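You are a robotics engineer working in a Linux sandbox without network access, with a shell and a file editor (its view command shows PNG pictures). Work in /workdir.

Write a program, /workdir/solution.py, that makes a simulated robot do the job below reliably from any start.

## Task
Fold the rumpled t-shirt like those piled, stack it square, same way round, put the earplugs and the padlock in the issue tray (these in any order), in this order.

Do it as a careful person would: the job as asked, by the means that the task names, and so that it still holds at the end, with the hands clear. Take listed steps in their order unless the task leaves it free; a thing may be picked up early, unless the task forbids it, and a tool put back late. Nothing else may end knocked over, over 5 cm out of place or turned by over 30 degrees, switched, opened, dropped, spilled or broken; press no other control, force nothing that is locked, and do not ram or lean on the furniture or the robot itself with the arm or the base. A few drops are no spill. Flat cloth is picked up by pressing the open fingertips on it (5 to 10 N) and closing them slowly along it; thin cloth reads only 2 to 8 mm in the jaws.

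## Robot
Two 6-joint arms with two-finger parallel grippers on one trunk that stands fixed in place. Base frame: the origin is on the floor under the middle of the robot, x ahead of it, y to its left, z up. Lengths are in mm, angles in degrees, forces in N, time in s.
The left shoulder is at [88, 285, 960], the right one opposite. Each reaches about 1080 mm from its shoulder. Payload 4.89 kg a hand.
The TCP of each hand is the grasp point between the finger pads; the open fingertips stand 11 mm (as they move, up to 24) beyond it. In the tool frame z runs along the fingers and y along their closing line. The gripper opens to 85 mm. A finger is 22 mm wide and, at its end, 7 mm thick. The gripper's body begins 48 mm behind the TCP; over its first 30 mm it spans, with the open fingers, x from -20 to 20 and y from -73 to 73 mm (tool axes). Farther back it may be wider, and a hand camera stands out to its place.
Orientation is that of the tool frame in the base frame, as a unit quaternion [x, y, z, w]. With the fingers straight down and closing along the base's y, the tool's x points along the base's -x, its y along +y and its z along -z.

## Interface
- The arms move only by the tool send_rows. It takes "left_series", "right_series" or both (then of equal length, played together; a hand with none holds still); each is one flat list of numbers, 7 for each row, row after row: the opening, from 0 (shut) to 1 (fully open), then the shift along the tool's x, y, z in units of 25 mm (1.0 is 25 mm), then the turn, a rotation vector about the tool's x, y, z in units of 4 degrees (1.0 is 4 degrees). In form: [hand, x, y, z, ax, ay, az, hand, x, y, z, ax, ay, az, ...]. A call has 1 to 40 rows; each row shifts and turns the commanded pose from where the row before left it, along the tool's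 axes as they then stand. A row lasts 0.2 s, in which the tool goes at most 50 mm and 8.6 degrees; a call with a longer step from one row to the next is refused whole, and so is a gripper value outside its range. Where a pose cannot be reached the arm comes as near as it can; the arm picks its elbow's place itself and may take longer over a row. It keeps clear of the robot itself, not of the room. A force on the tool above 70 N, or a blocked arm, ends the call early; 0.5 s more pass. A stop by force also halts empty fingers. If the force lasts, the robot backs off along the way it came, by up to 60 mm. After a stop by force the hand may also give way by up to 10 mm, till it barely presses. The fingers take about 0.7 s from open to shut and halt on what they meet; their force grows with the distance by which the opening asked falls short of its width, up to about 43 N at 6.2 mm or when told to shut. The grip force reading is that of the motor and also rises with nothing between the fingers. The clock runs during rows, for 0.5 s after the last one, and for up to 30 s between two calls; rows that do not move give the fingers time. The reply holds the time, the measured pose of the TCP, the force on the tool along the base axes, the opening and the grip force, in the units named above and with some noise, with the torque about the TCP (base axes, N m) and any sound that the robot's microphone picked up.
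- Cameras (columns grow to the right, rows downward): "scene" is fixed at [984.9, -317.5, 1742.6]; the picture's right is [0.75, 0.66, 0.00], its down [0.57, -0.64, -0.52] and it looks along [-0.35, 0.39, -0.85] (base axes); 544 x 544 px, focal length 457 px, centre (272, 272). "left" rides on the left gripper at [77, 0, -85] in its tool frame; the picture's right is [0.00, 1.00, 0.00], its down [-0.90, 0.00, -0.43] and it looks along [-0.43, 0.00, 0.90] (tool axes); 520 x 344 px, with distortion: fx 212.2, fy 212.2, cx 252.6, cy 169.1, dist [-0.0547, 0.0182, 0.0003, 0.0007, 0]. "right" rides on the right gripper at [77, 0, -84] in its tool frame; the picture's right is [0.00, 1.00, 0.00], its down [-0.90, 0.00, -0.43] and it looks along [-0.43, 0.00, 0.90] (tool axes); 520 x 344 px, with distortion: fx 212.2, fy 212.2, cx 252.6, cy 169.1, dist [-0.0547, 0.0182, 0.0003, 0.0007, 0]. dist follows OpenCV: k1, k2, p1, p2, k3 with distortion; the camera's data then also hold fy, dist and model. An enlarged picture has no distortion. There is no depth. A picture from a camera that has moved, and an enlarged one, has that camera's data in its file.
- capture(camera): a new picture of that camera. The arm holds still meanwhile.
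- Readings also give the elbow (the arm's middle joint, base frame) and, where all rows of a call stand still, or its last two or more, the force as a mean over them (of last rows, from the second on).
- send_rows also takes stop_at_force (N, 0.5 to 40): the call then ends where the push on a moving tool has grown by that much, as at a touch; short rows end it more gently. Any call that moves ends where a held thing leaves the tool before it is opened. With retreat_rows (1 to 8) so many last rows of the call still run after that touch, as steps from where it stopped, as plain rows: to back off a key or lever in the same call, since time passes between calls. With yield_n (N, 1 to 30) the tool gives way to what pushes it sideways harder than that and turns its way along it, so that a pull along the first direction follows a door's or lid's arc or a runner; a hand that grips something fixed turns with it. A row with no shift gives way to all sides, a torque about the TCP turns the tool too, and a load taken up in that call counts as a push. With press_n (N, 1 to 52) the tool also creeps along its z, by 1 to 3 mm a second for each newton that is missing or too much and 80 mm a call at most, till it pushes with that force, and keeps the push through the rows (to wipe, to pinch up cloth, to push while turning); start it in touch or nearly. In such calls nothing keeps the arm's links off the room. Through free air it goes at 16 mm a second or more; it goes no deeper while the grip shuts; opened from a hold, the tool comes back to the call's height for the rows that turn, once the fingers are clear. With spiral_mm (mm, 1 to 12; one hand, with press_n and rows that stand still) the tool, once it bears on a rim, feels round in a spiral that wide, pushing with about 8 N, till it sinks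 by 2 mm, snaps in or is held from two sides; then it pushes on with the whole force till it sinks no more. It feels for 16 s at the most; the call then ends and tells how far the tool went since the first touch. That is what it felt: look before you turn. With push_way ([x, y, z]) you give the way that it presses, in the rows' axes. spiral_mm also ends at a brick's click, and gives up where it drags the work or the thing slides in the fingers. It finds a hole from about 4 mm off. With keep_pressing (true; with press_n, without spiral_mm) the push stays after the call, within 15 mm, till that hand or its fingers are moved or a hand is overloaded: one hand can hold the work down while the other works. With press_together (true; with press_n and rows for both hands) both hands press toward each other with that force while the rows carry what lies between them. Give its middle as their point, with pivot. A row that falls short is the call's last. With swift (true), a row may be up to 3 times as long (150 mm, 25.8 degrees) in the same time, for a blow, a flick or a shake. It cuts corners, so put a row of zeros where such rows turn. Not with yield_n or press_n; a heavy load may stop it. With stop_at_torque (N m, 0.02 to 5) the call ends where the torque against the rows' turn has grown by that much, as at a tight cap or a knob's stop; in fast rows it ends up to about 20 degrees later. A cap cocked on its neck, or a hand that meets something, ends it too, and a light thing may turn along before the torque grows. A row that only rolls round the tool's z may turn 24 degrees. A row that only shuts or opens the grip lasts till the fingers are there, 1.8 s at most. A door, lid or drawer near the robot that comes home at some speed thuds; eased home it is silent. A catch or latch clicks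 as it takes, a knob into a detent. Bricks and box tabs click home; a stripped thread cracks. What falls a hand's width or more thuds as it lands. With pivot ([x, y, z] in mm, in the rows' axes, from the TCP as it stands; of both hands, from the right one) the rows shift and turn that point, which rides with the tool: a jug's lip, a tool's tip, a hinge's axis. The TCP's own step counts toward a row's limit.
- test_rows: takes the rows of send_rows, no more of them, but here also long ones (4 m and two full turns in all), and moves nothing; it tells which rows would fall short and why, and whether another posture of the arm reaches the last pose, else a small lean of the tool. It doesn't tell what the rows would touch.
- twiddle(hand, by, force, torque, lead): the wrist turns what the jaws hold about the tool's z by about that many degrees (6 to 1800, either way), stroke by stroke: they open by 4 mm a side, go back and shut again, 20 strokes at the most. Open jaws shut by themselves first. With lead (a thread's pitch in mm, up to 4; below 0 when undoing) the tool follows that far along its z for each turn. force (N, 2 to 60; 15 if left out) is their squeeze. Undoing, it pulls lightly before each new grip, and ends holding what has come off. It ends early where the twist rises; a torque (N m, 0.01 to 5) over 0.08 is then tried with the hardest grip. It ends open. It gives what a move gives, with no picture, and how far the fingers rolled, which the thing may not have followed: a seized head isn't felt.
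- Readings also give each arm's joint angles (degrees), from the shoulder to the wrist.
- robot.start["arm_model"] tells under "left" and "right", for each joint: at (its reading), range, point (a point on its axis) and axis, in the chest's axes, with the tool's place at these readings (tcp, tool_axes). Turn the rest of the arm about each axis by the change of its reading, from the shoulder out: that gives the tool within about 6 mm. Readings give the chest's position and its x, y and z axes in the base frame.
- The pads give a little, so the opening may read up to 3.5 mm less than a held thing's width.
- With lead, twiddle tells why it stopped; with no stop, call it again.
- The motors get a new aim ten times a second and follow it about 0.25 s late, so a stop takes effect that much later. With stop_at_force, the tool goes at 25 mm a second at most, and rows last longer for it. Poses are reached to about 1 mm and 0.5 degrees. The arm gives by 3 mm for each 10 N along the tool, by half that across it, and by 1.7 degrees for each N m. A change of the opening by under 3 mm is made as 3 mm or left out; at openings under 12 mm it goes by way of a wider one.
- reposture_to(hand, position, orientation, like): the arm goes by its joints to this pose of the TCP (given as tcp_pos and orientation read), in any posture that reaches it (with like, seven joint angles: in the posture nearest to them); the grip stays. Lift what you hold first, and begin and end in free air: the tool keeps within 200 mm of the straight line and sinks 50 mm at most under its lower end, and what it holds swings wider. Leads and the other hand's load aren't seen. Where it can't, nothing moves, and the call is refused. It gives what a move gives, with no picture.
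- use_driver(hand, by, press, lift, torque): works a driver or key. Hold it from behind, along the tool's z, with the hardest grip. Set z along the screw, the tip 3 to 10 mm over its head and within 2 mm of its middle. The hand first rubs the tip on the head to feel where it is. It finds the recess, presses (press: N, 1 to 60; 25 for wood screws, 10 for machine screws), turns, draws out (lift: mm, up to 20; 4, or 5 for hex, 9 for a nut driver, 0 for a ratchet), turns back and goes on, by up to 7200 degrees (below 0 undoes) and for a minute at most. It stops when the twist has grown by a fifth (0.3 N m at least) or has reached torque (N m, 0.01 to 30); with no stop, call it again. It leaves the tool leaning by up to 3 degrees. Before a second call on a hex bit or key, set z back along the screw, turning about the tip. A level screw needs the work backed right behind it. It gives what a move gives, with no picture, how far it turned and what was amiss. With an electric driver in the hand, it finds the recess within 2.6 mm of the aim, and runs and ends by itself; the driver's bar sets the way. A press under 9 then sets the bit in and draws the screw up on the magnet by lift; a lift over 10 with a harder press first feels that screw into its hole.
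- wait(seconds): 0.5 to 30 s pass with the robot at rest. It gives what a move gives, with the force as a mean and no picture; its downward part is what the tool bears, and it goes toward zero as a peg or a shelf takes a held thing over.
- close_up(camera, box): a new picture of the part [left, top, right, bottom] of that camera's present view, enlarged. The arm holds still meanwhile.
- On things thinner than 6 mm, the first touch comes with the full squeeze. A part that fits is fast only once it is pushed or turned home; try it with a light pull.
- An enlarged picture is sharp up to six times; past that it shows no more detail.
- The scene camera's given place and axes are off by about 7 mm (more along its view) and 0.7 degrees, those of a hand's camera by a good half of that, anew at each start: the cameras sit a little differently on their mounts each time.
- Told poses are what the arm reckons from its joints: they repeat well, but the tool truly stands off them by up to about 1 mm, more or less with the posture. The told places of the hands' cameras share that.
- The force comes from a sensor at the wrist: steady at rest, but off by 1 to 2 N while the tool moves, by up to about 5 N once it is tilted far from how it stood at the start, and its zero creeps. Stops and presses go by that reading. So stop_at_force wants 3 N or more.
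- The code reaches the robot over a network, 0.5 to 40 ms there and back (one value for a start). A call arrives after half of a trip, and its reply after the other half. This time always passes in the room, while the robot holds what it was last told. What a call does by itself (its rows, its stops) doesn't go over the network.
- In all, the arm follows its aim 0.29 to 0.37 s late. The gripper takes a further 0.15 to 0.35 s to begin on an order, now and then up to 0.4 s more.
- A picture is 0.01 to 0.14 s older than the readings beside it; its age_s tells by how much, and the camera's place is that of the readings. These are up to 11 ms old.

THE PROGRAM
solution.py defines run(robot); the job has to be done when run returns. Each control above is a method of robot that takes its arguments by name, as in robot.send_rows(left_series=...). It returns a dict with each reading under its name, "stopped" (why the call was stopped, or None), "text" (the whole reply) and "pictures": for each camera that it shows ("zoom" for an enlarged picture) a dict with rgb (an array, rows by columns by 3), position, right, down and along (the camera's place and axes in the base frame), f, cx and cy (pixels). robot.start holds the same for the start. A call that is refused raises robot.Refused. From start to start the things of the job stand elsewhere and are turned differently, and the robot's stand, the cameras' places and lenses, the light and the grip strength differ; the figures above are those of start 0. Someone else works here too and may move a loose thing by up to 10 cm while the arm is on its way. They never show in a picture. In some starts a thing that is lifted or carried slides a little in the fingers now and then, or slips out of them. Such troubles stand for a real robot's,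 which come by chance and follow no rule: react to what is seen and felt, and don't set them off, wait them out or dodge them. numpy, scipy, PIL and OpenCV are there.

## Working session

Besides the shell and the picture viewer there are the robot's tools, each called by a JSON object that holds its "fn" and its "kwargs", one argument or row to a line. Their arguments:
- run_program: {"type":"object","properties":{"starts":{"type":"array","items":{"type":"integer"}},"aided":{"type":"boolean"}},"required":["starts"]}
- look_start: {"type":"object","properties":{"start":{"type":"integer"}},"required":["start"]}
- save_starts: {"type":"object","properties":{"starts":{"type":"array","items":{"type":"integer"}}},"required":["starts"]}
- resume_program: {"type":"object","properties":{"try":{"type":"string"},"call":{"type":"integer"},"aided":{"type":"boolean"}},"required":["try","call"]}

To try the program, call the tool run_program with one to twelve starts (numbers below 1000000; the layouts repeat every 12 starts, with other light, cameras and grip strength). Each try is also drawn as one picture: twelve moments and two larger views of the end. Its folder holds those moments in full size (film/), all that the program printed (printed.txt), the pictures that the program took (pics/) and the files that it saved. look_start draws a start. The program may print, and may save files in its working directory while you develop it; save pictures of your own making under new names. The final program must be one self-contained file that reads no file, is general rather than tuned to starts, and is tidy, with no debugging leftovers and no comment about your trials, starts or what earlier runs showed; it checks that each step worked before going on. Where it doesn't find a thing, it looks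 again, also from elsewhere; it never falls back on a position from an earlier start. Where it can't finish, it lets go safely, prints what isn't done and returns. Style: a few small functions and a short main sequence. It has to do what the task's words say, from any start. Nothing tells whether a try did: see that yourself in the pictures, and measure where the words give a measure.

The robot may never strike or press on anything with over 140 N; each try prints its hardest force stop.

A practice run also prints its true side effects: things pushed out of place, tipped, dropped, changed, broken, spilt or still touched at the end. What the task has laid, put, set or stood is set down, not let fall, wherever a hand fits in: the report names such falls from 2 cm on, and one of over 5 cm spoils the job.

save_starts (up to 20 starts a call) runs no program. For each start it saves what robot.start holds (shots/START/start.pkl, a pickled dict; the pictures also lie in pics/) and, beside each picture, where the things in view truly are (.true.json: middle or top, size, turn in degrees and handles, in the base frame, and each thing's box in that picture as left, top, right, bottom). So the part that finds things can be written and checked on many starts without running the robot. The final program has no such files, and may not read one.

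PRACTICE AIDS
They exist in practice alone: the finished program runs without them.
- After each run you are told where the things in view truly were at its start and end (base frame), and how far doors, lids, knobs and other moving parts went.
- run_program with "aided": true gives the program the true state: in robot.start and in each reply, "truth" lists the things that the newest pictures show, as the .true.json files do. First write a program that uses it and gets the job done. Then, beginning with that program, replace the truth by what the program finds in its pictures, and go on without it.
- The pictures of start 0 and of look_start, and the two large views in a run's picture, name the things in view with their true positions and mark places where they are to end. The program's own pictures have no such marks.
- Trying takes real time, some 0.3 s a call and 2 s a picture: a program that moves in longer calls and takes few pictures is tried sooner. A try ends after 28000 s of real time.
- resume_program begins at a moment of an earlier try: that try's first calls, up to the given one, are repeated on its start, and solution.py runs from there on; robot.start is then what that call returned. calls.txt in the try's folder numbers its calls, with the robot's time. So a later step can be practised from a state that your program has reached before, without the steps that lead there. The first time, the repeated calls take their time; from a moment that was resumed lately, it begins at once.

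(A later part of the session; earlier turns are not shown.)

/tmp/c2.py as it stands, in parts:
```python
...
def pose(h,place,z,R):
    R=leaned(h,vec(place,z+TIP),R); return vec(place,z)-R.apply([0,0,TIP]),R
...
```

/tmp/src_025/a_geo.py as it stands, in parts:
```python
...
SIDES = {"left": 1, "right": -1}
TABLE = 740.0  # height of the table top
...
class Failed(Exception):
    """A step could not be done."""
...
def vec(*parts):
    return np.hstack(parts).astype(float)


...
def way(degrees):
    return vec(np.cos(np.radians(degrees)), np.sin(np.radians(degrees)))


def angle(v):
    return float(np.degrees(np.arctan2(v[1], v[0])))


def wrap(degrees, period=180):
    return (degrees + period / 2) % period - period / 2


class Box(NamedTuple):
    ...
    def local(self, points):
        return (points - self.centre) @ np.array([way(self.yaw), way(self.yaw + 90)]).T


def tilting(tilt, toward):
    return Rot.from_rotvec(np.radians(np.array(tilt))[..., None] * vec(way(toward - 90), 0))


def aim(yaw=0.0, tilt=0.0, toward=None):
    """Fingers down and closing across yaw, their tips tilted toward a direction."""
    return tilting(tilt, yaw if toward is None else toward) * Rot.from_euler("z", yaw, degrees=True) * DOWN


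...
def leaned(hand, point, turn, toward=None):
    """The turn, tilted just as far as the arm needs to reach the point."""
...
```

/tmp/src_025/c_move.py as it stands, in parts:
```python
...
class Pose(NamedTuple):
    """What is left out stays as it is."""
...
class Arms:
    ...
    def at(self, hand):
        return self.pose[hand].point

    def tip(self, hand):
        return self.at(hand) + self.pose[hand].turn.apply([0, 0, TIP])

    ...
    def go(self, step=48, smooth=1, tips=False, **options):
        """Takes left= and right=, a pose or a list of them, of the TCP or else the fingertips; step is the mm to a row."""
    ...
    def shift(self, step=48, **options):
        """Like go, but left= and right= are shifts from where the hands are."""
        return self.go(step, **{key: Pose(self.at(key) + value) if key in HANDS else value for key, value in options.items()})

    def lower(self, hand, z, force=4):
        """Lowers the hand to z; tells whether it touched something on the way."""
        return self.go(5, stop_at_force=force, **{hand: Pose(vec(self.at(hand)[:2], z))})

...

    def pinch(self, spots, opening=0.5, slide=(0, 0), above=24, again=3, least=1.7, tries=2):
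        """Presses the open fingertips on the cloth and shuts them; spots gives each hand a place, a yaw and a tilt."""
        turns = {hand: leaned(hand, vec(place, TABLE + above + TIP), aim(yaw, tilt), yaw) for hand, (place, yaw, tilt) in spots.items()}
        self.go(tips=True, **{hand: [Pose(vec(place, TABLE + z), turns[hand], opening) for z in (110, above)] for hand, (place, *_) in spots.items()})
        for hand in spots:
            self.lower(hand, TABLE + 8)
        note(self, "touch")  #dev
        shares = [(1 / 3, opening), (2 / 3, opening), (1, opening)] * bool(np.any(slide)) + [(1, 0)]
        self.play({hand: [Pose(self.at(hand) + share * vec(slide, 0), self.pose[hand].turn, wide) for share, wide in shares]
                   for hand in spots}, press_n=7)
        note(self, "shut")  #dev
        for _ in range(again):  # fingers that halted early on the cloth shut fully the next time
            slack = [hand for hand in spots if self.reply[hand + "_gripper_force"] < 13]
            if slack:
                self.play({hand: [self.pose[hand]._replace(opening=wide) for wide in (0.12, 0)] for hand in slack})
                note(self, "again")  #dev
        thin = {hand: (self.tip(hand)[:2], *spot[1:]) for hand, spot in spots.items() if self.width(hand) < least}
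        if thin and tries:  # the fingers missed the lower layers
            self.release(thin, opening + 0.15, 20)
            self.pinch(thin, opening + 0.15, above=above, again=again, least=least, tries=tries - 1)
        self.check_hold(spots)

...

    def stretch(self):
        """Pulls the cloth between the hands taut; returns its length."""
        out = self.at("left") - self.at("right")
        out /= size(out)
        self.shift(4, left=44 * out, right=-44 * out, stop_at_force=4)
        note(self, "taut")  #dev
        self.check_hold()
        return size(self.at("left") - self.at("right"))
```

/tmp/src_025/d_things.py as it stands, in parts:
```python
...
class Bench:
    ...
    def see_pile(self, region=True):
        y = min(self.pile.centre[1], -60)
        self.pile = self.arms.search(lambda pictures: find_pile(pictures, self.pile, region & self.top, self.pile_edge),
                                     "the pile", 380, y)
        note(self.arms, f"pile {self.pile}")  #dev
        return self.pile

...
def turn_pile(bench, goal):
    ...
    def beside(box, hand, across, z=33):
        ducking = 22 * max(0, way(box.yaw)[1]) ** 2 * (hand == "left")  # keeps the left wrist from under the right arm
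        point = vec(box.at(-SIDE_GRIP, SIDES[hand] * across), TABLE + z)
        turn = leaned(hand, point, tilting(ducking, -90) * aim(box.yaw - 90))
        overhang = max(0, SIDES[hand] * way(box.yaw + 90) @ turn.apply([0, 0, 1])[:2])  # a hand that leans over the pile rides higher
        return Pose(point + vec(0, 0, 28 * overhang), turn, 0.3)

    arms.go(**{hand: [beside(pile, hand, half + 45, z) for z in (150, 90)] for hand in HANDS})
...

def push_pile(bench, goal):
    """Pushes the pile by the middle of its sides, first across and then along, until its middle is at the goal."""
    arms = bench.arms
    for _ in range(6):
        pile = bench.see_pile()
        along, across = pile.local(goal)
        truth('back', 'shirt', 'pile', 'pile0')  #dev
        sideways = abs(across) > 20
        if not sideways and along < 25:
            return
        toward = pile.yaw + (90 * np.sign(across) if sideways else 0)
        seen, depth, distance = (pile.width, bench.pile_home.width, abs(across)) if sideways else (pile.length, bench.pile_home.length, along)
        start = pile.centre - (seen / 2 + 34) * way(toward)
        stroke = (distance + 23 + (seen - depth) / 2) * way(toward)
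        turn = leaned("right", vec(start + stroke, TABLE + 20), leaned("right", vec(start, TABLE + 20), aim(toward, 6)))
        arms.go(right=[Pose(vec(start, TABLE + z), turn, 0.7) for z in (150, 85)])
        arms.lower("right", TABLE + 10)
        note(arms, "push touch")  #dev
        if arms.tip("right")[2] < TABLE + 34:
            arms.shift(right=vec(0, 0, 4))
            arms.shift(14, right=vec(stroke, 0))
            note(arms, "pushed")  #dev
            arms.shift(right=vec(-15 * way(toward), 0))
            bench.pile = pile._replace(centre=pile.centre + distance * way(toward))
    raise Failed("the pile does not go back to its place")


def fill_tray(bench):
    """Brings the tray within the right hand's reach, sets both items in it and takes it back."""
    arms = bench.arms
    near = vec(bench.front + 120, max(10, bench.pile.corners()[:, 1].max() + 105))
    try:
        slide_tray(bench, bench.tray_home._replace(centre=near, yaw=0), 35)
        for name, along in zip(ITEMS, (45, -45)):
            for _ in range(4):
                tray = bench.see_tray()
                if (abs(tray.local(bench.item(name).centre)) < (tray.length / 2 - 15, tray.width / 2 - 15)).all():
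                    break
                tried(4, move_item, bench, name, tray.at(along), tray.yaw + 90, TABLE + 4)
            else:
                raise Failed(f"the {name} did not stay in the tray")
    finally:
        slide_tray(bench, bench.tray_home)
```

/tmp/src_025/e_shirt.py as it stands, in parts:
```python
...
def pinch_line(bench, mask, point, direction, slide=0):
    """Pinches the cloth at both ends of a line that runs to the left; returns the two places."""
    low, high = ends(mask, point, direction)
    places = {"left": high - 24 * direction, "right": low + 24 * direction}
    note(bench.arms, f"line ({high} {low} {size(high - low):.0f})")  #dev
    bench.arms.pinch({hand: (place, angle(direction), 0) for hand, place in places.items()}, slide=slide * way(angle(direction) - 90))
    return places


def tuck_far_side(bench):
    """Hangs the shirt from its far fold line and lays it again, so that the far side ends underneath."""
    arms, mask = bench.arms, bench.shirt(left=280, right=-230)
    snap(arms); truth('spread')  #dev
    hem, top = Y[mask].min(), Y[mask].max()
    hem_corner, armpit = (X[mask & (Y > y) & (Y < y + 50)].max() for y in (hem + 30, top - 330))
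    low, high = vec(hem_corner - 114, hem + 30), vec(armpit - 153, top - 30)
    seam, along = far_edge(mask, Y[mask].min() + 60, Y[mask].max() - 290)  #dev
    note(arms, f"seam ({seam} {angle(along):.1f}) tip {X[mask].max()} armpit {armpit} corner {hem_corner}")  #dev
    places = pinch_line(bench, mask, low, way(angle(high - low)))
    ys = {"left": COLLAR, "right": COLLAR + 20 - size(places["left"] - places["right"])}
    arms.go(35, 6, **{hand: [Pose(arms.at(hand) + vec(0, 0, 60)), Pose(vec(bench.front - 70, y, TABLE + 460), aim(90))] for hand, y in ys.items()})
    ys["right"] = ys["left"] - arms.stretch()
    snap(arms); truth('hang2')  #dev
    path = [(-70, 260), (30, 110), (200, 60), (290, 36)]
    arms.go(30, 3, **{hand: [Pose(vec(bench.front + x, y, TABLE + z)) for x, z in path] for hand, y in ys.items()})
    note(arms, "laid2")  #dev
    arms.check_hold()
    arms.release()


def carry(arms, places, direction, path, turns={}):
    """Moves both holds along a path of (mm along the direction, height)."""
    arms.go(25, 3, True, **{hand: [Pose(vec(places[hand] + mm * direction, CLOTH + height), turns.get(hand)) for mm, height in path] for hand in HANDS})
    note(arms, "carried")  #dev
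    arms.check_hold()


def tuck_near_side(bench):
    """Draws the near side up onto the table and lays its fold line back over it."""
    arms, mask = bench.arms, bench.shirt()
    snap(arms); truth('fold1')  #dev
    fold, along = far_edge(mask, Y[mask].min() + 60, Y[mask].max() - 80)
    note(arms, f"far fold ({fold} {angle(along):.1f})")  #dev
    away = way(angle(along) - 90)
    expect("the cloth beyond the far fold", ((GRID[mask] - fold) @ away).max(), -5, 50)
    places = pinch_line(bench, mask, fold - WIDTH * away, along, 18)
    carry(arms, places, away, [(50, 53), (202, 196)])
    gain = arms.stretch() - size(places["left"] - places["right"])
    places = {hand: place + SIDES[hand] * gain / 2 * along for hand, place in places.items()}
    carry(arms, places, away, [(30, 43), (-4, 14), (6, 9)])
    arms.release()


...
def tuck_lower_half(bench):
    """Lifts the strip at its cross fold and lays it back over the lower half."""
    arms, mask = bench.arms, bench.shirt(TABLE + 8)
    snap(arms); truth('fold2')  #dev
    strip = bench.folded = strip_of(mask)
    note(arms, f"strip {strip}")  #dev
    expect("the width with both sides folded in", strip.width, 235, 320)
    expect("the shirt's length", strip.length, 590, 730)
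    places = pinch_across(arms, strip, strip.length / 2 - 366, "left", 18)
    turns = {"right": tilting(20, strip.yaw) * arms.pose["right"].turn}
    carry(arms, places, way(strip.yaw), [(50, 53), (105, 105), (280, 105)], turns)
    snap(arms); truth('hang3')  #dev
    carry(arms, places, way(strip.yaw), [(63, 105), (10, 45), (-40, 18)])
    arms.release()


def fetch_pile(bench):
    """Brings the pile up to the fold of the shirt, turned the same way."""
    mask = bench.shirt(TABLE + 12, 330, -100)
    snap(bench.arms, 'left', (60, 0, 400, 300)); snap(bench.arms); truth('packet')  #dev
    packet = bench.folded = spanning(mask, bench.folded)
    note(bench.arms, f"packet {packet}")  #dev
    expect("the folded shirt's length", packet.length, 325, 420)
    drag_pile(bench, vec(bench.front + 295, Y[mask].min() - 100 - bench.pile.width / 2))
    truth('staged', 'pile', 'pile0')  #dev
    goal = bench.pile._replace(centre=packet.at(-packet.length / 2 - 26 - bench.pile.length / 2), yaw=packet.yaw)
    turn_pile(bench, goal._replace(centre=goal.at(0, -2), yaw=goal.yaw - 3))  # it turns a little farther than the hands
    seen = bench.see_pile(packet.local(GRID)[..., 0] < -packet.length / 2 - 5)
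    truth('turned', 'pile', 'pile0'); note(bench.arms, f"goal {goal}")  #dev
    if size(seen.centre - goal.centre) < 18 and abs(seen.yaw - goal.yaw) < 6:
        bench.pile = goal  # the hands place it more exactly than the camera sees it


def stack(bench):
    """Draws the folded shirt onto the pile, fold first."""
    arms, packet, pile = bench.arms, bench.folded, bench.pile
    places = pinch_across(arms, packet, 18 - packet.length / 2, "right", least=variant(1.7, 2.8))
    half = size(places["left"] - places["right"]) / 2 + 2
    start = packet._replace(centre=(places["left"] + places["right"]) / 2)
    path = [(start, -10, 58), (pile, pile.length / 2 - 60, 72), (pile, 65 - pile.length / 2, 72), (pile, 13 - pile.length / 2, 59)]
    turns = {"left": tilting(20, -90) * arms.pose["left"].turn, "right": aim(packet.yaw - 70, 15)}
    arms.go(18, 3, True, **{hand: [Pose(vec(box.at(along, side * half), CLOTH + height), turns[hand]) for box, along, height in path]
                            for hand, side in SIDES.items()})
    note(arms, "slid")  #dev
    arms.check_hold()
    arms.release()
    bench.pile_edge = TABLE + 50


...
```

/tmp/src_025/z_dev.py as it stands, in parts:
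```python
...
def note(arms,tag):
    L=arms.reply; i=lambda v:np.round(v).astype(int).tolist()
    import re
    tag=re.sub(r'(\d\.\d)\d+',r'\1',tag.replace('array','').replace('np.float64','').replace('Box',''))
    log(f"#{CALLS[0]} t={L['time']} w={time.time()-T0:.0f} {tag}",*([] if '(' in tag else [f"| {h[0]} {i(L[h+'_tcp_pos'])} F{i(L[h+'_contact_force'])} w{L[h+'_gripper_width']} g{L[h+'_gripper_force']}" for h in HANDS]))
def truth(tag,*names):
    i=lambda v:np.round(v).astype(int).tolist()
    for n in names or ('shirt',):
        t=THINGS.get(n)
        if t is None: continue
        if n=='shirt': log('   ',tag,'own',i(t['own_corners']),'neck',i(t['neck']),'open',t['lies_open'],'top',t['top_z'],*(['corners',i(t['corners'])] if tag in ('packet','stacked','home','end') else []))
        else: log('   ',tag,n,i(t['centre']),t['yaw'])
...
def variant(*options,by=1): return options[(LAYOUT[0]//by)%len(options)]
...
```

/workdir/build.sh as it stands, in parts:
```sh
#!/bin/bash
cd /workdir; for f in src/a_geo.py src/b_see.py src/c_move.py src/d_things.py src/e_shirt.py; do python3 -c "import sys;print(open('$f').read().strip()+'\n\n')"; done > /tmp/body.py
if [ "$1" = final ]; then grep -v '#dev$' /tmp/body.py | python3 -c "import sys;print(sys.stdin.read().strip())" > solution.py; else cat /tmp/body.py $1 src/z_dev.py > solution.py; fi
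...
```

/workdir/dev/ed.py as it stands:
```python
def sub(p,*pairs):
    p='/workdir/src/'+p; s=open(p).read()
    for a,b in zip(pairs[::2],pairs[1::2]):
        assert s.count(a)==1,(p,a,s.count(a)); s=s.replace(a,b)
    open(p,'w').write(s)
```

```bash
cd /workdir; python3 - <<'E'
import sys; sys.path.insert(0,'dev')
from ed import sub
sub('d_things.py','''        turn = leaned(hand, point, tilting(ducking, -90) * aim(box.yaw - 90))
        overhang = max(0, SIDES[hand] * way(box.yaw + 90) @ turn.apply([0, 0, 1])[:2])  # a hand that leans over the pile rides higher
        return Pose(point + vec(0, 0, 28 * overhang), turn, 0.3)
''','''        return Pose(point, leaned(hand, point, tilting(ducking, -90) * aim(box.yaw - 90)), 0.3)
''')
s=open('src/d_things.py').read()
a=s.index('def push_pile'); b=s.index('def fill_tray')
s=s[:a]+'''def push_pile(bench, goal):
    """Pushes the pile by its sides, first across and then along, until its middle is at the goal."""
    arms, home = bench.arms, bench.pile_home
    for _ in range(8):
        seen = bench.see_pile()
        pile = seen._replace(centre=seen.at(8))  # the raised fold of the top shirt draws the outline toward it
        along, across = pile.local(goal)
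        truth('back', 'shirt', 'pile', 'pile0')  #dev
        if abs(across) > 20 or along < -30:
            normal, depth, margin = pile.yaw + np.copysign(90, across), seen.width, seen.width - home.width
            distance = np.clip(abs(across), 60 * (along < -30), 180)
        elif along > 25:
            normal, depth, margin, distance = pile.yaw, seen.length, seen.length - home.length, along
        else:
            return
        slant = np.clip(wrap(angle(goal - pile.centre) - normal, 360), -20, 20)
        toward = way(normal + slant) / np.cos(np.radians(slant))
        start, stroke = pile.centre - (depth / 2 + 34) * toward, (distance + 23 + margin / 2) * toward
        turn = leaned("right", vec(start + stroke, TABLE + 20), leaned("right", vec(start, TABLE + 20), aim(normal, 6)))
        arms.go(right=[Pose(vec(start, TABLE + z), turn, 0.7) for z in (150, 85)])
        arms.lower("right", TABLE + 10)
        note(arms, "push touch")  #dev
        if arms.tip("right")[2] < TABLE + 34:
            arms.shift(right=vec(0, 0, 4))
            arms.shift(14, right=vec(stroke, 0))
            note(arms, "pushed")  #dev
            arms.shift(right=vec(-15 * toward, 0))
            bench.pile = pile._replace(centre=pile.centre + distance * toward)
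    raise Failed("the pile does not go back to its place")


'''+s[b:]
open('src/d_things.py','w').write(s)
sub('e_shirt.py','vec(armpit - 153, top - 30)','vec(armpit - 142 + 0.7 * (armpit - hem_corner), top - 30)',
 '"right": low + 24 * direction}','"right": low + 32 * direction}',
 '''    path = [(-70, 260), (30, 110), (200, 60), (290, 36)]
    arms.go(30, 3, **''','''    path = [(-70, 238), (30, 88), (200, 38), (289, 14)]
    arms.go(30, 3, True, **''',
 'gain = arms.stretch() - size','gain = arms.stretch(21) - size',
 'least=variant(1.7, 2.8)','least=1.7',
 'yaw=goal.yaw - 3))','yaw=goal.yaw - 2))',
 '''def carry(arms, places, direction, path, turns={}):
    """Moves both holds along a path of (mm along the direction, height)."""''','''def carry(arms, places, direction, path, **turns):
    """Moves both holds along a path of (mm along the direction, height); left= or right= turns that hand."""''',
 '''    turns = {"right": tilting(20, strip.yaw) * arms.pose["right"].turn}
    carry(arms, places, way(strip.yaw), [(50, 53), (105, 105), (280, 105)], turns)''','''    carry(arms, places, way(strip.yaw), [(50, 53), (105, 105), (280, 105)], right=tilting(20, strip.yaw) * arms.pose["right"].turn)''')
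sub('c_move.py','''    def stretch(self):
        """Pulls the cloth between the hands taut; returns its length."""''','''    def stretch(self, most=44):
        """Pulls the cloth between the hands taut, each hand going so far at most; returns its length."""''','left=44 * out, right=-44 * out','left=most * out, right=-most * out')
E
./build.sh; python3 /tmp/d.py 2>&1 | tail -8 | cut -c1-200; cat /tmp/d.py | head -60
```

```text
928 solution.py
    back own [[758, 264, 743], [861, 79, 755], [821, 199, 741], [827, 369, 741]] neck [894, 227, 742] open 0.26 top 804.0
#214 t=330.5 w=6 push touch | l [690, 380, 1255] F[0, 0, 0] w85.0 g20 | r [1071, -521, 750] F[0, 0, 0] w59.49999999999999 g20
#216 t=332.9 w=6 pushed | l [690, 380, 1255] F[0, 0, 0] w85.0 g20 | r [1032, -449, 754] F[0, 0, 0] w59.49999999999999 g20
#220 t=337.3 w=6 pile (centre=([ 977., -359.]), yaw=7.8, length=341.2, width=277.9)
    back own [[758, 264, 743], [861, 79, 755], [821, 199, 741], [827, 369, 741]] neck [894, 227, 742] open 0.26 top 804.0
#222 t=344.3 w=6 push touch | l [690, 380, 1255] F[0, 0, 0] w85.0 g20 | r [1071, -521, 750] F[0, 0, 0] w59.49999999999999 g20
#224 t=346.7 w=6 pushed | l [690, 380, 1255] F[0, 0, 0] w85.0 g20 | r [1032, -449, 754] F[0, 0, 0] w59.49999999999999 g20

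import sys; sys.path.insert(0,'/workdir/dev')
from dry import *
G,r,st=setup(0,12); a=G['Arms'](r); b=G['Bench'](a)
attempt(G['clear_table'],b)
st['idx']=('002','003')
class P:
    pass
oc=a.capture
def cap(h):
    if a.at('right')[2]<950 and h=='right': return load('/workdir/runs/009_start12/pics/032_right.png')
    return oc(h)
a.capture=cap
attempt(G['spread'],b); a.capture=oc
st['idx']=('049','050'); b.see_pile()
for idx,f in ((('049','050'),'tuck_far_side'),(('068','069'),'tuck_near_side'),(('084','085'),'tuck_lower_half')):
    st['idx']=idx; attempt(G[f],b)
st['idx']=('100','101'); G['drag_pile']=lambda *a:None; tp=G['turn_pile']
G['turn_pile']=lambda b,g:(attempt(tp,b,g))
attempt(G['fetch_pile'],b); attempt(G['stack'],b); attempt(G['check_stack'],b); attempt(G['return_pile'],b); attempt(G['let_go'],b)
print(open('/tmp/log.txt').read()[-6000:])
```

{"fn": "run_program", "kwargs": {
  "starts": [108,109,110,111,112,113,114,115,116,117,118,119],
  "aided": true
}}

```text
start 108: the program ran to its end; ended at 489 s after 288 calls; force stops 0; side effects: none; picture: runs/026_start108/film.png
truly, at the start (base frame, mm): rumpled orange t-shirt middle [859.0, 139.0, 759.0], its own corners (two of the hem, then the upper outer ends) [[758.0, 264.0, 743.0], [861.0, 79.0, 755.0], [821.0, 199.0, 741.0], [827.0, 369.0, 741.0]], the middle of its top edge [894.0, 227.0, 742.0], 26% lying open; earplugs middle [666.0, -253.0, 751.0], turned -71.0 degrees; issue tray top [812.0, 546.0, 744.0], turned -70.0 degrees; padlock middle [685.0, -85.0, 750.0], turned 17.0 degrees; issue tray middle [812.0, 546.0, 757.0], turned -70.0 degrees
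truly, at the end (base frame, mm): rumpled orange t-shirt middle [918.0, -364.0, 791.0], its own corners (two of the hem, then the upper outer ends) [[1049.0, -294.0, 787.0], [1049.0, -393.0, 786.0], [996.0, -302.0, 799.0], [972.0, -400.0, 788.0]], the middle of its top edge [1092.0, -339.0, 781.0], 28% lying open; earplugs middle [852.0, 571.0, 755.0], turned -70.0 degrees; issue tray top [812.0, 550.0, 744.0], turned -70.0 degrees; padlock middle [762.0, 563.0, 754.0], turned 19.0 degrees

start 109: the program ran to its end; ended at 529 s after 311 calls; force stops 0; side effects: none; picture: runs/026_start109/film.png
truly, at the start (base frame, mm): rumpled orange t-shirt middle [867.0, 0.0, 759.0], its own corners (two of the hem, then the upper outer ends) [[783.0, 136.0, 743.0], [863.0, -60.0, 755.0], [837.0, 64.0, 741.0], [865.0, 232.0, 741.0]], the middle of its top edge [913.0, 83.0, 742.0], 25% lying open; earplugs middle [752.0, -313.0, 751.0], turned -88.0 degrees; issue tray top [941.0, 336.0, 744.0], turned -92.0 degrees; padlock middle [712.0, -486.0, 750.0], turned -170.0 degrees
truly, at the end (base frame, mm): rumpled orange t-shirt middle [960.0, -526.0, 790.0], its own corners (two of the hem, then the upper outer ends) [[1085.0, -428.0, 787.0], [1093.0, -549.0, 786.0], [1045.0, -469.0, 786.0], [1017.0, -549.0, 788.0]], the middle of its top edge [1129.0, -487.0, 781.0], 30% lying open; earplugs middle [980.0, 337.0, 755.0], turned -92.0 degrees; issue tray top [940.0, 333.0, 744.0], turned -92.0 degrees; padlock middle [886.0, 328.0, 754.0], turned 178.0 degrees

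start 110: the program ran to its end; ended at 544 s after 316 calls; force stops 0; side effects: none; picture: runs/026_start110/film.png
truly, at the start (base frame, mm): rumpled orange t-shirt middle [821.0, 0.0, 759.0], its own corners (two of the hem, then the upper outer ends) [[756.0, 146.0, 743.0], [808.0, -59.0, 755.0], [800.0, 68.0, 741.0], [850.0, 230.0, 741.0]], the middle of its top edge [877.0, 75.0, 742.0], 26% lying open; earplugs middle [664.0, -359.0, 751.0], turned -95.0 degrees; issue tray top [810.0, 367.0, 744.0], turned -57.0 degrees; padlock middle [679.0, -541.0, 750.0], turned -178.0 degrees; issue tray middle [810.0, 367.0, 757.0], turned -57.0 degrees
truly, at the end (base frame, mm): rumpled orange t-shirt middle [906.0, -477.0, 788.0], its own corners (two of the hem, then the upper outer ends) [[1044.0, -394.0, 787.0], [1037.0, -532.0, 787.0], [992.0, -430.0, 784.0], [939.0, -527.0, 790.0]], the middle of its top edge [1089.0, -504.0, 781.0], 30% lying open; earplugs middle [842.0, 403.0, 755.0], turned -57.0 degrees; issue tray top [810.0, 371.0, 744.0], turned -57.0 degrees; padlock middle [774.0, 340.0, 754.0], turned -147.0 degrees

start 111: the program ran to its end; ended at 564 s after 331 calls; force stops 0; side effects: none; picture: runs/026_start111/film.png
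truly, at the start (base frame, mm): rumpled orange t-shirt middle [771.0, 103.0, 759.0], its own corners (two of the hem, then the upper outer ends) [[691.0, 241.0, 743.0], [764.0, 43.0, 755.0], [743.0, 168.0, 741.0], [776.0, 335.0, 741.0]], the middle of its top edge [819.0, 184.0, 742.0], 26% lying open; earplugs middle [630.0, -181.0, 751.0], turned -77.0 degrees; issue tray top [852.0, 445.0, 744.0], turned -107.0 degrees; padlock middle [636.0, -393.0, 750.0], turned -179.0 degrees; folded orange t-shirt middle [925.0, -392.0, 769.0], turned -86.0 degrees; folded orange t-shirt middle [941.0, -395.0, 749.0], turned -89.0 degrees; issue tray middle [852.0, 445.0, 757.0], turned -107.0 degrees
truly, at the end (base frame, mm): rumpled orange t-shirt middle [875.0, -423.0, 796.0], its own corners (two of the hem, then the upper outer ends) [[817.0, -316.0, 783.0], [996.0, -448.0, 785.0], [972.0, -388.0, 780.0], [944.0, -451.0, 804.0]], the middle of its top edge [1071.0, -435.0, 781.0], 26% lying open; earplugs middle [891.0, 432.0, 755.0], turned -107.0 degrees; issue tray top [849.0, 446.0, 744.0], turned -107.0 degrees; padlock middle [799.0, 442.0, 754.0], turned 163.0 degrees

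start 112: the program ran to its end; ended at 547 s after 318 calls; force stops 0; side effects: none; picture: runs/026_start112/film.png
truly, at the start (base frame, mm): rumpled orange t-shirt middle [777.0, -17.0, 759.0], its own corners (two of the hem, then the upper outer ends) [[667.0, 100.0, 743.0], [784.0, -77.0, 755.0], [735.0, 40.0, 741.0], [729.0, 210.0, 741.0]], the middle of its top edge [805.0, 73.0, 742.0], 26% lying open; earplugs middle [643.0, -306.0, 751.0], turned -99.0 degrees; issue tray top [751.0, 359.0, 744.0], turned -60.0 degrees; padlock middle [640.0, -533.0, 750.0], turned -169.0 degrees; issue tray middle [751.0, 359.0, 757.0], turned -60.0 degrees
truly, at the end (base frame, mm): rumpled orange t-shirt middle [867.0, -511.0, 789.0], its own corners (two of the hem, then the upper outer ends) [[976.0, -442.0, 787.0], [1004.0, -527.0, 788.0], [947.0, -467.0, 786.0], [943.0, -552.0, 792.0]], the middle of its top edge [1043.0, -490.0, 781.0], 30% lying open; earplugs middle [786.0, 374.0, 755.0], turned -61.0 degrees; issue tray top [750.0, 358.0, 744.0], turned -60.0 degrees; padlock middle [712.0, 317.0, 754.0], turned -151.0 degrees

start 113: the program ran to its end; ended at 509 s after 303 calls; force stops 0; side effects: none; picture: runs/026_start113/film.png
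truly, at the start (base frame, mm): rumpled orange t-shirt middle [726.0, 194.0, 759.0], its own corners (two of the hem, then the upper outer ends) [[620.0, 313.0, 743.0], [732.0, 133.0, 755.0], [686.0, 252.0, 741.0], [685.0, 422.0, 741.0]], the middle of its top edge [757.0, 283.0, 742.0], 26% lying open; earplugs middle [621.0, -187.0, 751.0], turned -90.0 degrees; issue tray top [769.0, 557.0, 744.0], turned -72.0 degrees; padlock middle [619.0, -295.0, 750.0], turned -178.0 degrees; issue tray middle [769.0, 557.0, 757.0], turned -72.0 degrees
truly, at the end (base frame, mm): rumpled orange t-shirt middle [839.0, -283.0, 790.0], its own corners (two of the hem, then the upper outer ends) [[953.0, -232.0, 785.0], [965.0, -341.0, 788.0], [922.0, -251.0, 784.0], [890.0, -336.0, 791.0]], the middle of its top edge [1019.0, -285.0, 781.0], 28% lying open; earplugs middle [800.0, 575.0, 755.0], turned -71.0 degrees; issue tray top [763.0, 556.0, 744.0], turned -71.0 degrees; padlock middle [727.0, 525.0, 754.0], turned -161.0 degrees

start 114: the program ran to its end; ended at 478 s after 286 calls; force stops 0; side effects: none; picture: runs/026_start114/film.png
truly, at the start (base frame, mm): rumpled orange t-shirt middle [846.0, 115.0, 759.0], its own corners (two of the hem, then the upper outer ends) [[754.0, 246.0, 743.0], [844.0, 54.0, 755.0], [812.0, 177.0, 741.0], [830.0, 346.0, 741.0]], the middle of its top edge [886.0, 200.0, 742.0], 26% lying open; earplugs middle [697.0, -318.0, 751.0], turned -79.0 degrees; issue tray top [881.0, 445.0, 744.0], turned -83.0 degrees; padlock middle [707.0, -433.0, 750.0], turned 176.0 degrees; folded orange t-shirt middle [975.0, -398.0, 769.0], turned -94.0 degrees; folded orange t-shirt middle [991.0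, -412.0, 749.0], turned -97.0 degrees; issue tray middle [881.0, 445.0, 757.0], turned -83.0 degrees
truly, at the end (base frame, mm): rumpled orange t-shirt middle [952.0, -390.0, 790.0], its own corners (two of the hem, then the upper outer ends) [[1093.0, -344.0, 788.0], [1077.0, -440.0, 786.0], [1036.0, -339.0, 789.0], [1006.0, -421.0, 789.0]], the middle of its top edge [1137.0, -376.0, 781.0], 29% lying open; earplugs middle [936.0, 444.0, 755.0], turned -83.0 degrees; issue tray top [880.0, 439.0, 744.0], turned -83.0 degrees; padlock middle [849.0, 412.0, 754.0], turned -173.0 degrees

start 115: the program ran to its end; ended at 552 s after 315 calls; force stops 0; side effects: none; picture: runs/026_start115/film.png
truly, at the start (base frame, mm): rumpled orange t-shirt middle [792.0, 136.0, 759.0], its own corners (two of the hem, then the upper outer ends) [[678.0, 249.0, 743.0], [802.0, 76.0, 755.0], [748.0, 191.0, 741.0], [736.0, 361.0, 741.0]], the middle of its top edge [817.0, 227.0, 742.0], 25% lying open; earplugs middle [675.0, -257.0, 751.0], turned 127.0 degrees; issue tray top [770.0, 555.0, 744.0], turned -90.0 degrees; padlock middle [686.0, -355.0, 750.0], turned -174.0 degrees
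truly, at the end (base frame, mm): rumpled orange t-shirt middle [906.0, -351.0, 791.0], its own corners (two of the hem, then the upper outer ends) [[1027.0, -273.0, 787.0], [1000.0, -375.0, 788.0], [1024.0, -331.0, 787.0], [957.0, -343.0, 789.0]], the middle of its top edge [1086.0, -295.0, 781.0], 30% lying open; earplugs middle [811.0, 546.0, 755.0], turned 91.0 degrees; issue tray top [773.0, 554.0, 744.0], turned -90.0 degrees; padlock middle [721.0, 532.0, 754.0], turned -180.0 degrees

start 116: the program ran to its end; ended at 485 s after 300 calls; force stops 0; side effects: none; picture: runs/026_start116/film.png
truly, at the start (base frame, mm): rumpled orange t-shirt middle [728.0, 80.0, 759.0], its own corners (two of the hem, then the upper outer ends) [[628.0, 205.0, 743.0], [730.0, 20.0, 755.0], [690.0, 140.0, 741.0], [698.0, 311.0, 741.0]], the middle of its top edge [763.0, 168.0, 742.0], 25% lying open; earplugs middle [663.0, -265.0, 751.0], turned -82.0 degrees; issue tray top [820.0, 431.0, 744.0], turned -93.0 degrees; padlock middle [632.0, -387.0, 750.0], turned -178.0 degrees; issue tray middle [820.0, 431.0, 757.0], turned -93.0 degrees; folded orange t-shirt middle [897.0, -380.0, 769.0], turned -91.0 degrees; folded orange t-shirt middle [914.0, -390.0, 749.0], turned -94.0 degrees
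truly, at the end (base frame, mm): rumpled orange t-shirt middle [900.0, -379.0, 789.0], its own corners (two of the hem, then the upper outer ends) [[988.0, -267.0, 788.0], [1038.0, -371.0, 792.0], [951.0, -301.0, 786.0], [979.0, -400.0, 791.0]], the middle of its top edge [1082.0, -339.0, 781.0], 31% lying open; earplugs middle [862.0, 420.0, 755.0], turned -93.0 degrees; issue tray top [818.0, 426.0, 744.0], turned -93.0 degrees; padlock middle [771.0, 408.0, 754.0], turned 177.0 degrees

start 117: the program ran to its end; ended at 504 s after 302 calls; force stops 0; side effects: none; picture: runs/026_start117/film.png
truly, at the start (base frame, mm): rumpled orange t-shirt middle [886.0, 98.0, 759.0], its own corners (two of the hem, then the upper outer ends) [[816.0, 242.0, 743.0], [876.0, 39.0, 755.0], [863.0, 165.0, 741.0], [908.0, 330.0, 741.0]], the middle of its top edge [940.0, 176.0, 742.0], 25% lying open; earplugs middle [723.0, -282.0, 751.0], turned -74.0 degrees; issue tray top [895.0, 442.0, 744.0], turned -113.0 degrees; padlock middle [725.0, -446.0, 750.0], turned -173.0 degrees
truly, at the end (base frame, mm): rumpled orange t-shirt middle [965.0, -372.0, 790.0], its own corners (two of the hem, then the upper outer ends) [[1078.0, -269.0, 787.0], [1100.0, -393.0, 788.0], [1039.0, -307.0, 785.0], [1024.0, -388.0, 788.0]], the middle of its top edge [1141.0, -330.0, 781.0], 29% lying open; earplugs middle [935.0, 421.0, 755.0], turned -112.0 degrees; issue tray top [893.0, 437.0, 744.0], turned -112.0 degrees; padlock middle [844.0, 442.0, 754.0], turned 158.0 degrees

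start 118: the program ran to its end; ended at 545 s after 308 calls; force stops 0; side effects: none; picture: runs/026_start118/film.png
truly, at the start (base frame, mm): rumpled orange t-shirt middle [855.0, 205.0, 759.0], its own corners (two of the hem, then the upper outer ends) [[749.0, 325.0, 743.0], [860.0, 144.0, 755.0], [815.0, 263.0, 741.0], [814.0, 433.0, 741.0]], the middle of its top edge [887.0, 294.0, 742.0], 26% lying open; earplugs middle [745.0, -109.0, 751.0], turned -113.0 degrees; issue tray top [832.0, 600.0, 744.0], turned -64.0 degrees; padlock middle [762.0, -294.0, 750.0], turned 169.0 degrees; issue tray middle [832.0, 600.0, 757.0], turned -64.0 degrees
truly, at the end (base frame, mm): rumpled orange t-shirt middle [1018.0, -297.0, 788.0], its own corners (two of the hem, then the upper outer ends) [[1172.0, -210.0, 789.0], [1137.0, -378.0, 786.0], [1101.0, -243.0, 785.0], [1065.0, -339.0, 788.0]], the middle of its top edge [1202.0, -308.0, 781.0], 30% lying open; earplugs middle [862.0, 632.0, 755.0], turned -65.0 degrees; issue tray top [832.0, 606.0, 744.0], turned -65.0 degrees; padlock middle [787.0, 581.0, 754.0], turned -155.0 degrees

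start 119: the program ran to its end; ended at 530 s after 309 calls; force stops 0; side effects: none; picture: runs/026_start119/film.png
truly, at the start (base frame, mm): rumpled orange t-shirt middle [774.0, -9.0, 759.0], its own corners (two of the hem, then the upper outer ends) [[655.0, 98.0, 743.0], [787.0, -68.0, 755.0], [727.0, 44.0, 741.0], [706.0, 213.0, 741.0]], the middle of its top edge [795.0, 84.0, 742.0], 26% lying open; earplugs middle [649.0, -249.0, 751.0], turned 115.0 degrees; issue tray top [721.0, 385.0, 744.0], turned -57.0 degrees; padlock middle [628.0, -511.0, 750.0], turned 164.0 degrees; issue tray middle [721.0, 385.0, 757.0], turned -57.0 degrees
truly, at the end (base frame, mm): rumpled orange t-shirt middle [899.0, -522.0, 791.0], its own corners (two of the hem, then the upper outer ends) [[994.0, -424.0, 788.0], [1035.0, -527.0, 788.0], [957.0, -446.0, 792.0], [970.0, -541.0, 795.0]], the middle of its top edge [1068.0, -455.0, 781.0], 29% lying open; earplugs middle [764.0, 398.0, 755.0], turned 124.0 degrees; issue tray top [722.0, 375.0, 744.0], turned -57.0 degrees; padlock middle [696.0, 336.0, 754.0], turned -147.0 degrees
```

```bash
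cd /workdir; cp -r src /tmp/src_026; python3 dev/nums.py 026; grep -c CLOSE runs/026_*/log.txt | tr '\n' ' '; grep FAILED runs/026_*/log.txt | cut -c1-200; python3 dev/fin.py 026 home 4
```

```text
108 len 566 | seam yaw 93.0 neck -269 H2 5 line 650 | fold1 yaw 90.0 neck -135 H2 -119 | strip 660x274 top y 431 neck -6 z 777 | packet 356x274 neck -8 z 789 hem y 15,46
109 len 541 | seam yaw 91.8 neck -263 H2 10 line 633 | fold1 yaw 91.1 neck -134 H2 -116 | strip 665x280 top y 441 neck 5 z 765 | packet 358x280 neck -3 z 785 hem y 30,51
110 len 557 | seam yaw 94.0 neck -265 H2 10 line 653 | fold1 yaw 87.9 neck -142 H2 -104 | strip 676x278 top y 433 neck -6 z 763 | packet 362x278 neck 4 z 787 hem y 58,50
111 len 554 | seam yaw 96.3 neck -273 H2 -5 line 639 | fold1 yaw 89.6 neck -140 H2 -95 | strip 672x272 top y 441 neck -10 z 765 | packet 364x272 neck 5 z 790 hem y 39,35
112 len 540 | seam yaw 94.7 neck -268 H2 -5 line 628 | fold1 yaw 92.1 neck -124 H2 -114 | strip 656x280 top y 444 neck 9 z 766 | packet 349x280 neck 5 z 785 hem y 43,34
113 len 549 | seam yaw 93.1 neck -274 H2 4 line 637 | fold1 yaw 90.0 neck -140 H2 -105 | strip 668x276 top y 419 neck -9 z 768 | packet 357x276 neck -12 z 792 hem y 44,52
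114 len 639 | seam yaw 90.6 neck -275 H2 -0 line 640 | fold1 yaw 89.7 neck -160 H2 -111 | strip 672x268 top y 443 neck -32 z 765 | packet 357x268 neck -36 z 789 hem y 28,48
115 len 601 | seam yaw 96.6 neck -262 H2 -2 line 587 | fold1 yaw 90.6 neck -166 H2 -121 | strip 674x278 top y 448 neck -30 z 770 | packet 362x278 neck -28 z 792 hem y 39,95
116 len 543 | seam yaw 93.5 neck -249 H2 -9 line 622 | fold1 yaw 89.3 neck -123 H2 -100 | strip 662x274 top y 439 neck 13 z 763 | packet 360x274 neck 11 z 786 hem y 54,47
117 len 544 | seam yaw 94.3 neck -227 H2 -1 line 635 | fold1 yaw 89.8 neck -147 H2 -102 | strip 666x276 top y 426 neck -8 z 765 | packet 356x276 neck -11 z 784 hem y 33,44
118 len 561 | seam yaw 88.1 neck -280 H2 16 line 636 | fold1 yaw 90.0 neck -125 H2 -104 | strip 676x282 top y 444 neck 9 z 764 | packet 366x282 neck 23 z 781 hem y 37,53
119 len 557 | seam yaw 91.5 neck -252 H2 1 line 631 | fold1 yaw 89.7 neck -139 H2 -102 | strip 667x274 top y 452 neck -6 z 767 | packet 354x274 neck -7 z 782 hem y 34,39
runs/026_start108/log.txt:0 runs/026_start109/log.txt:0 runs/026_start110/log.txt:4 runs/026_start111/log.txt:5 runs/026_start112/log.txt:0 runs/026_start113/log.txt:0 runs/026_start114/log.txt:0 runs/026_start115/log.txt:0 runs/026_start116/log.txt:0 runs/026_start117/log.txt:0 runs/026_start118/log.txt:0 runs/026_start119/log.txt:0 runs/026_start111/log.txt:#205 t=360.1 w=2034 FAILED stack: stopped in row 1 (left hand): the held thing left the tool; the commanded pose is now the measured one
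runs/026_start111/log.txt:#295 t=511.0 w=2964 FAILED move_item: stopped in row 5 (right hand): the held thing left the tool; the commanded pose is now the measured one
108 top 815.0 open 0.28 neck [176.   8.] corners [[172, -125], [-141, -140], [-165, 125], [154, 155]] hem [[141, -44], [125, 54]] low slab [34. -7.] -3.0
109 top 813.0 open 0.3 neck [148.  -6.] corners [[130, -135], [-183, -129], [-177, 151], [141, 162]] hem [[111, -70], [105, 51]] low slab [16. -8.] -4.0
110 top 813.0 open 0.3 neck [148. -13.] corners [[-183, -166], [-192, 122], [135, 132], [136, -143]] hem [[90, -117], [100, 21]] low slab [22. -6.] 1.0
111 top 842.0 open 0.26 neck [153.  54.] corners [[-161, -131], [-182, 145], [138, 151], [151, -79]] hem [[-92, -83], [77, 62]] low slab [25. -3.] 0.0
112 top 816.0 open 0.3 neck [162.  16.] corners [[164, -121], [-168, -141], [-173, 135], [133, 172]] hem [[104, -43], [117, 46]] low slab [13. -5.] -2.0
113 top 816.0 open 0.3 neck [158. -15.] corners [[-162, -149], [-175, 137], [142, 146], [146, -135]] hem [[89, -65], [108, 43]] low slab [16.  4.] 0.0
114 top 816.0 open 0.29 neck [166. -33.] corners [[-161, -139], [-168, 123], [150, 131], [157, -137]] hem [[120, -62], [111, 35]] low slab [18.  4.] -2.0
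115 top 818.0 open 0.3 neck [175. -48.] corners [[165, -140], [-172, -136], [-149, 142], [156, 149]] hem [[117, -74], [83, 26]] low slab [16. -4.] -2.0
116 top 814.0 open 0.31 neck [168.  23.] corners [[163, -123], [-175, -131], [-174, 136], [155, 148]] hem [[102, -76], [116, 39]] low slab [ 2. -3.] 6.0
117 top 813.0 open 0.3 neck [155. -24.] corners [[146, -138], [-181, -139], [-173, 147], [145, 123]] hem [[101, -93], [105, 33]] low slab [ 21. -10.] 0.0
118 top 811.0 open 0.3 neck [143.  37.] corners [[-172, -151], [-205, 136], [108, 177], [143, -108]] hem [[118, -63], [75, 103]] low slab [10. -7.] 1.0
119 top 816.0 open 0.29 neck [154.   9.] corners [[143, -126], [-174, -129], [-180, 141], [136, 148]] hem [[96, -47], [97, 64]] low slab [12.  6.] -2.0
```

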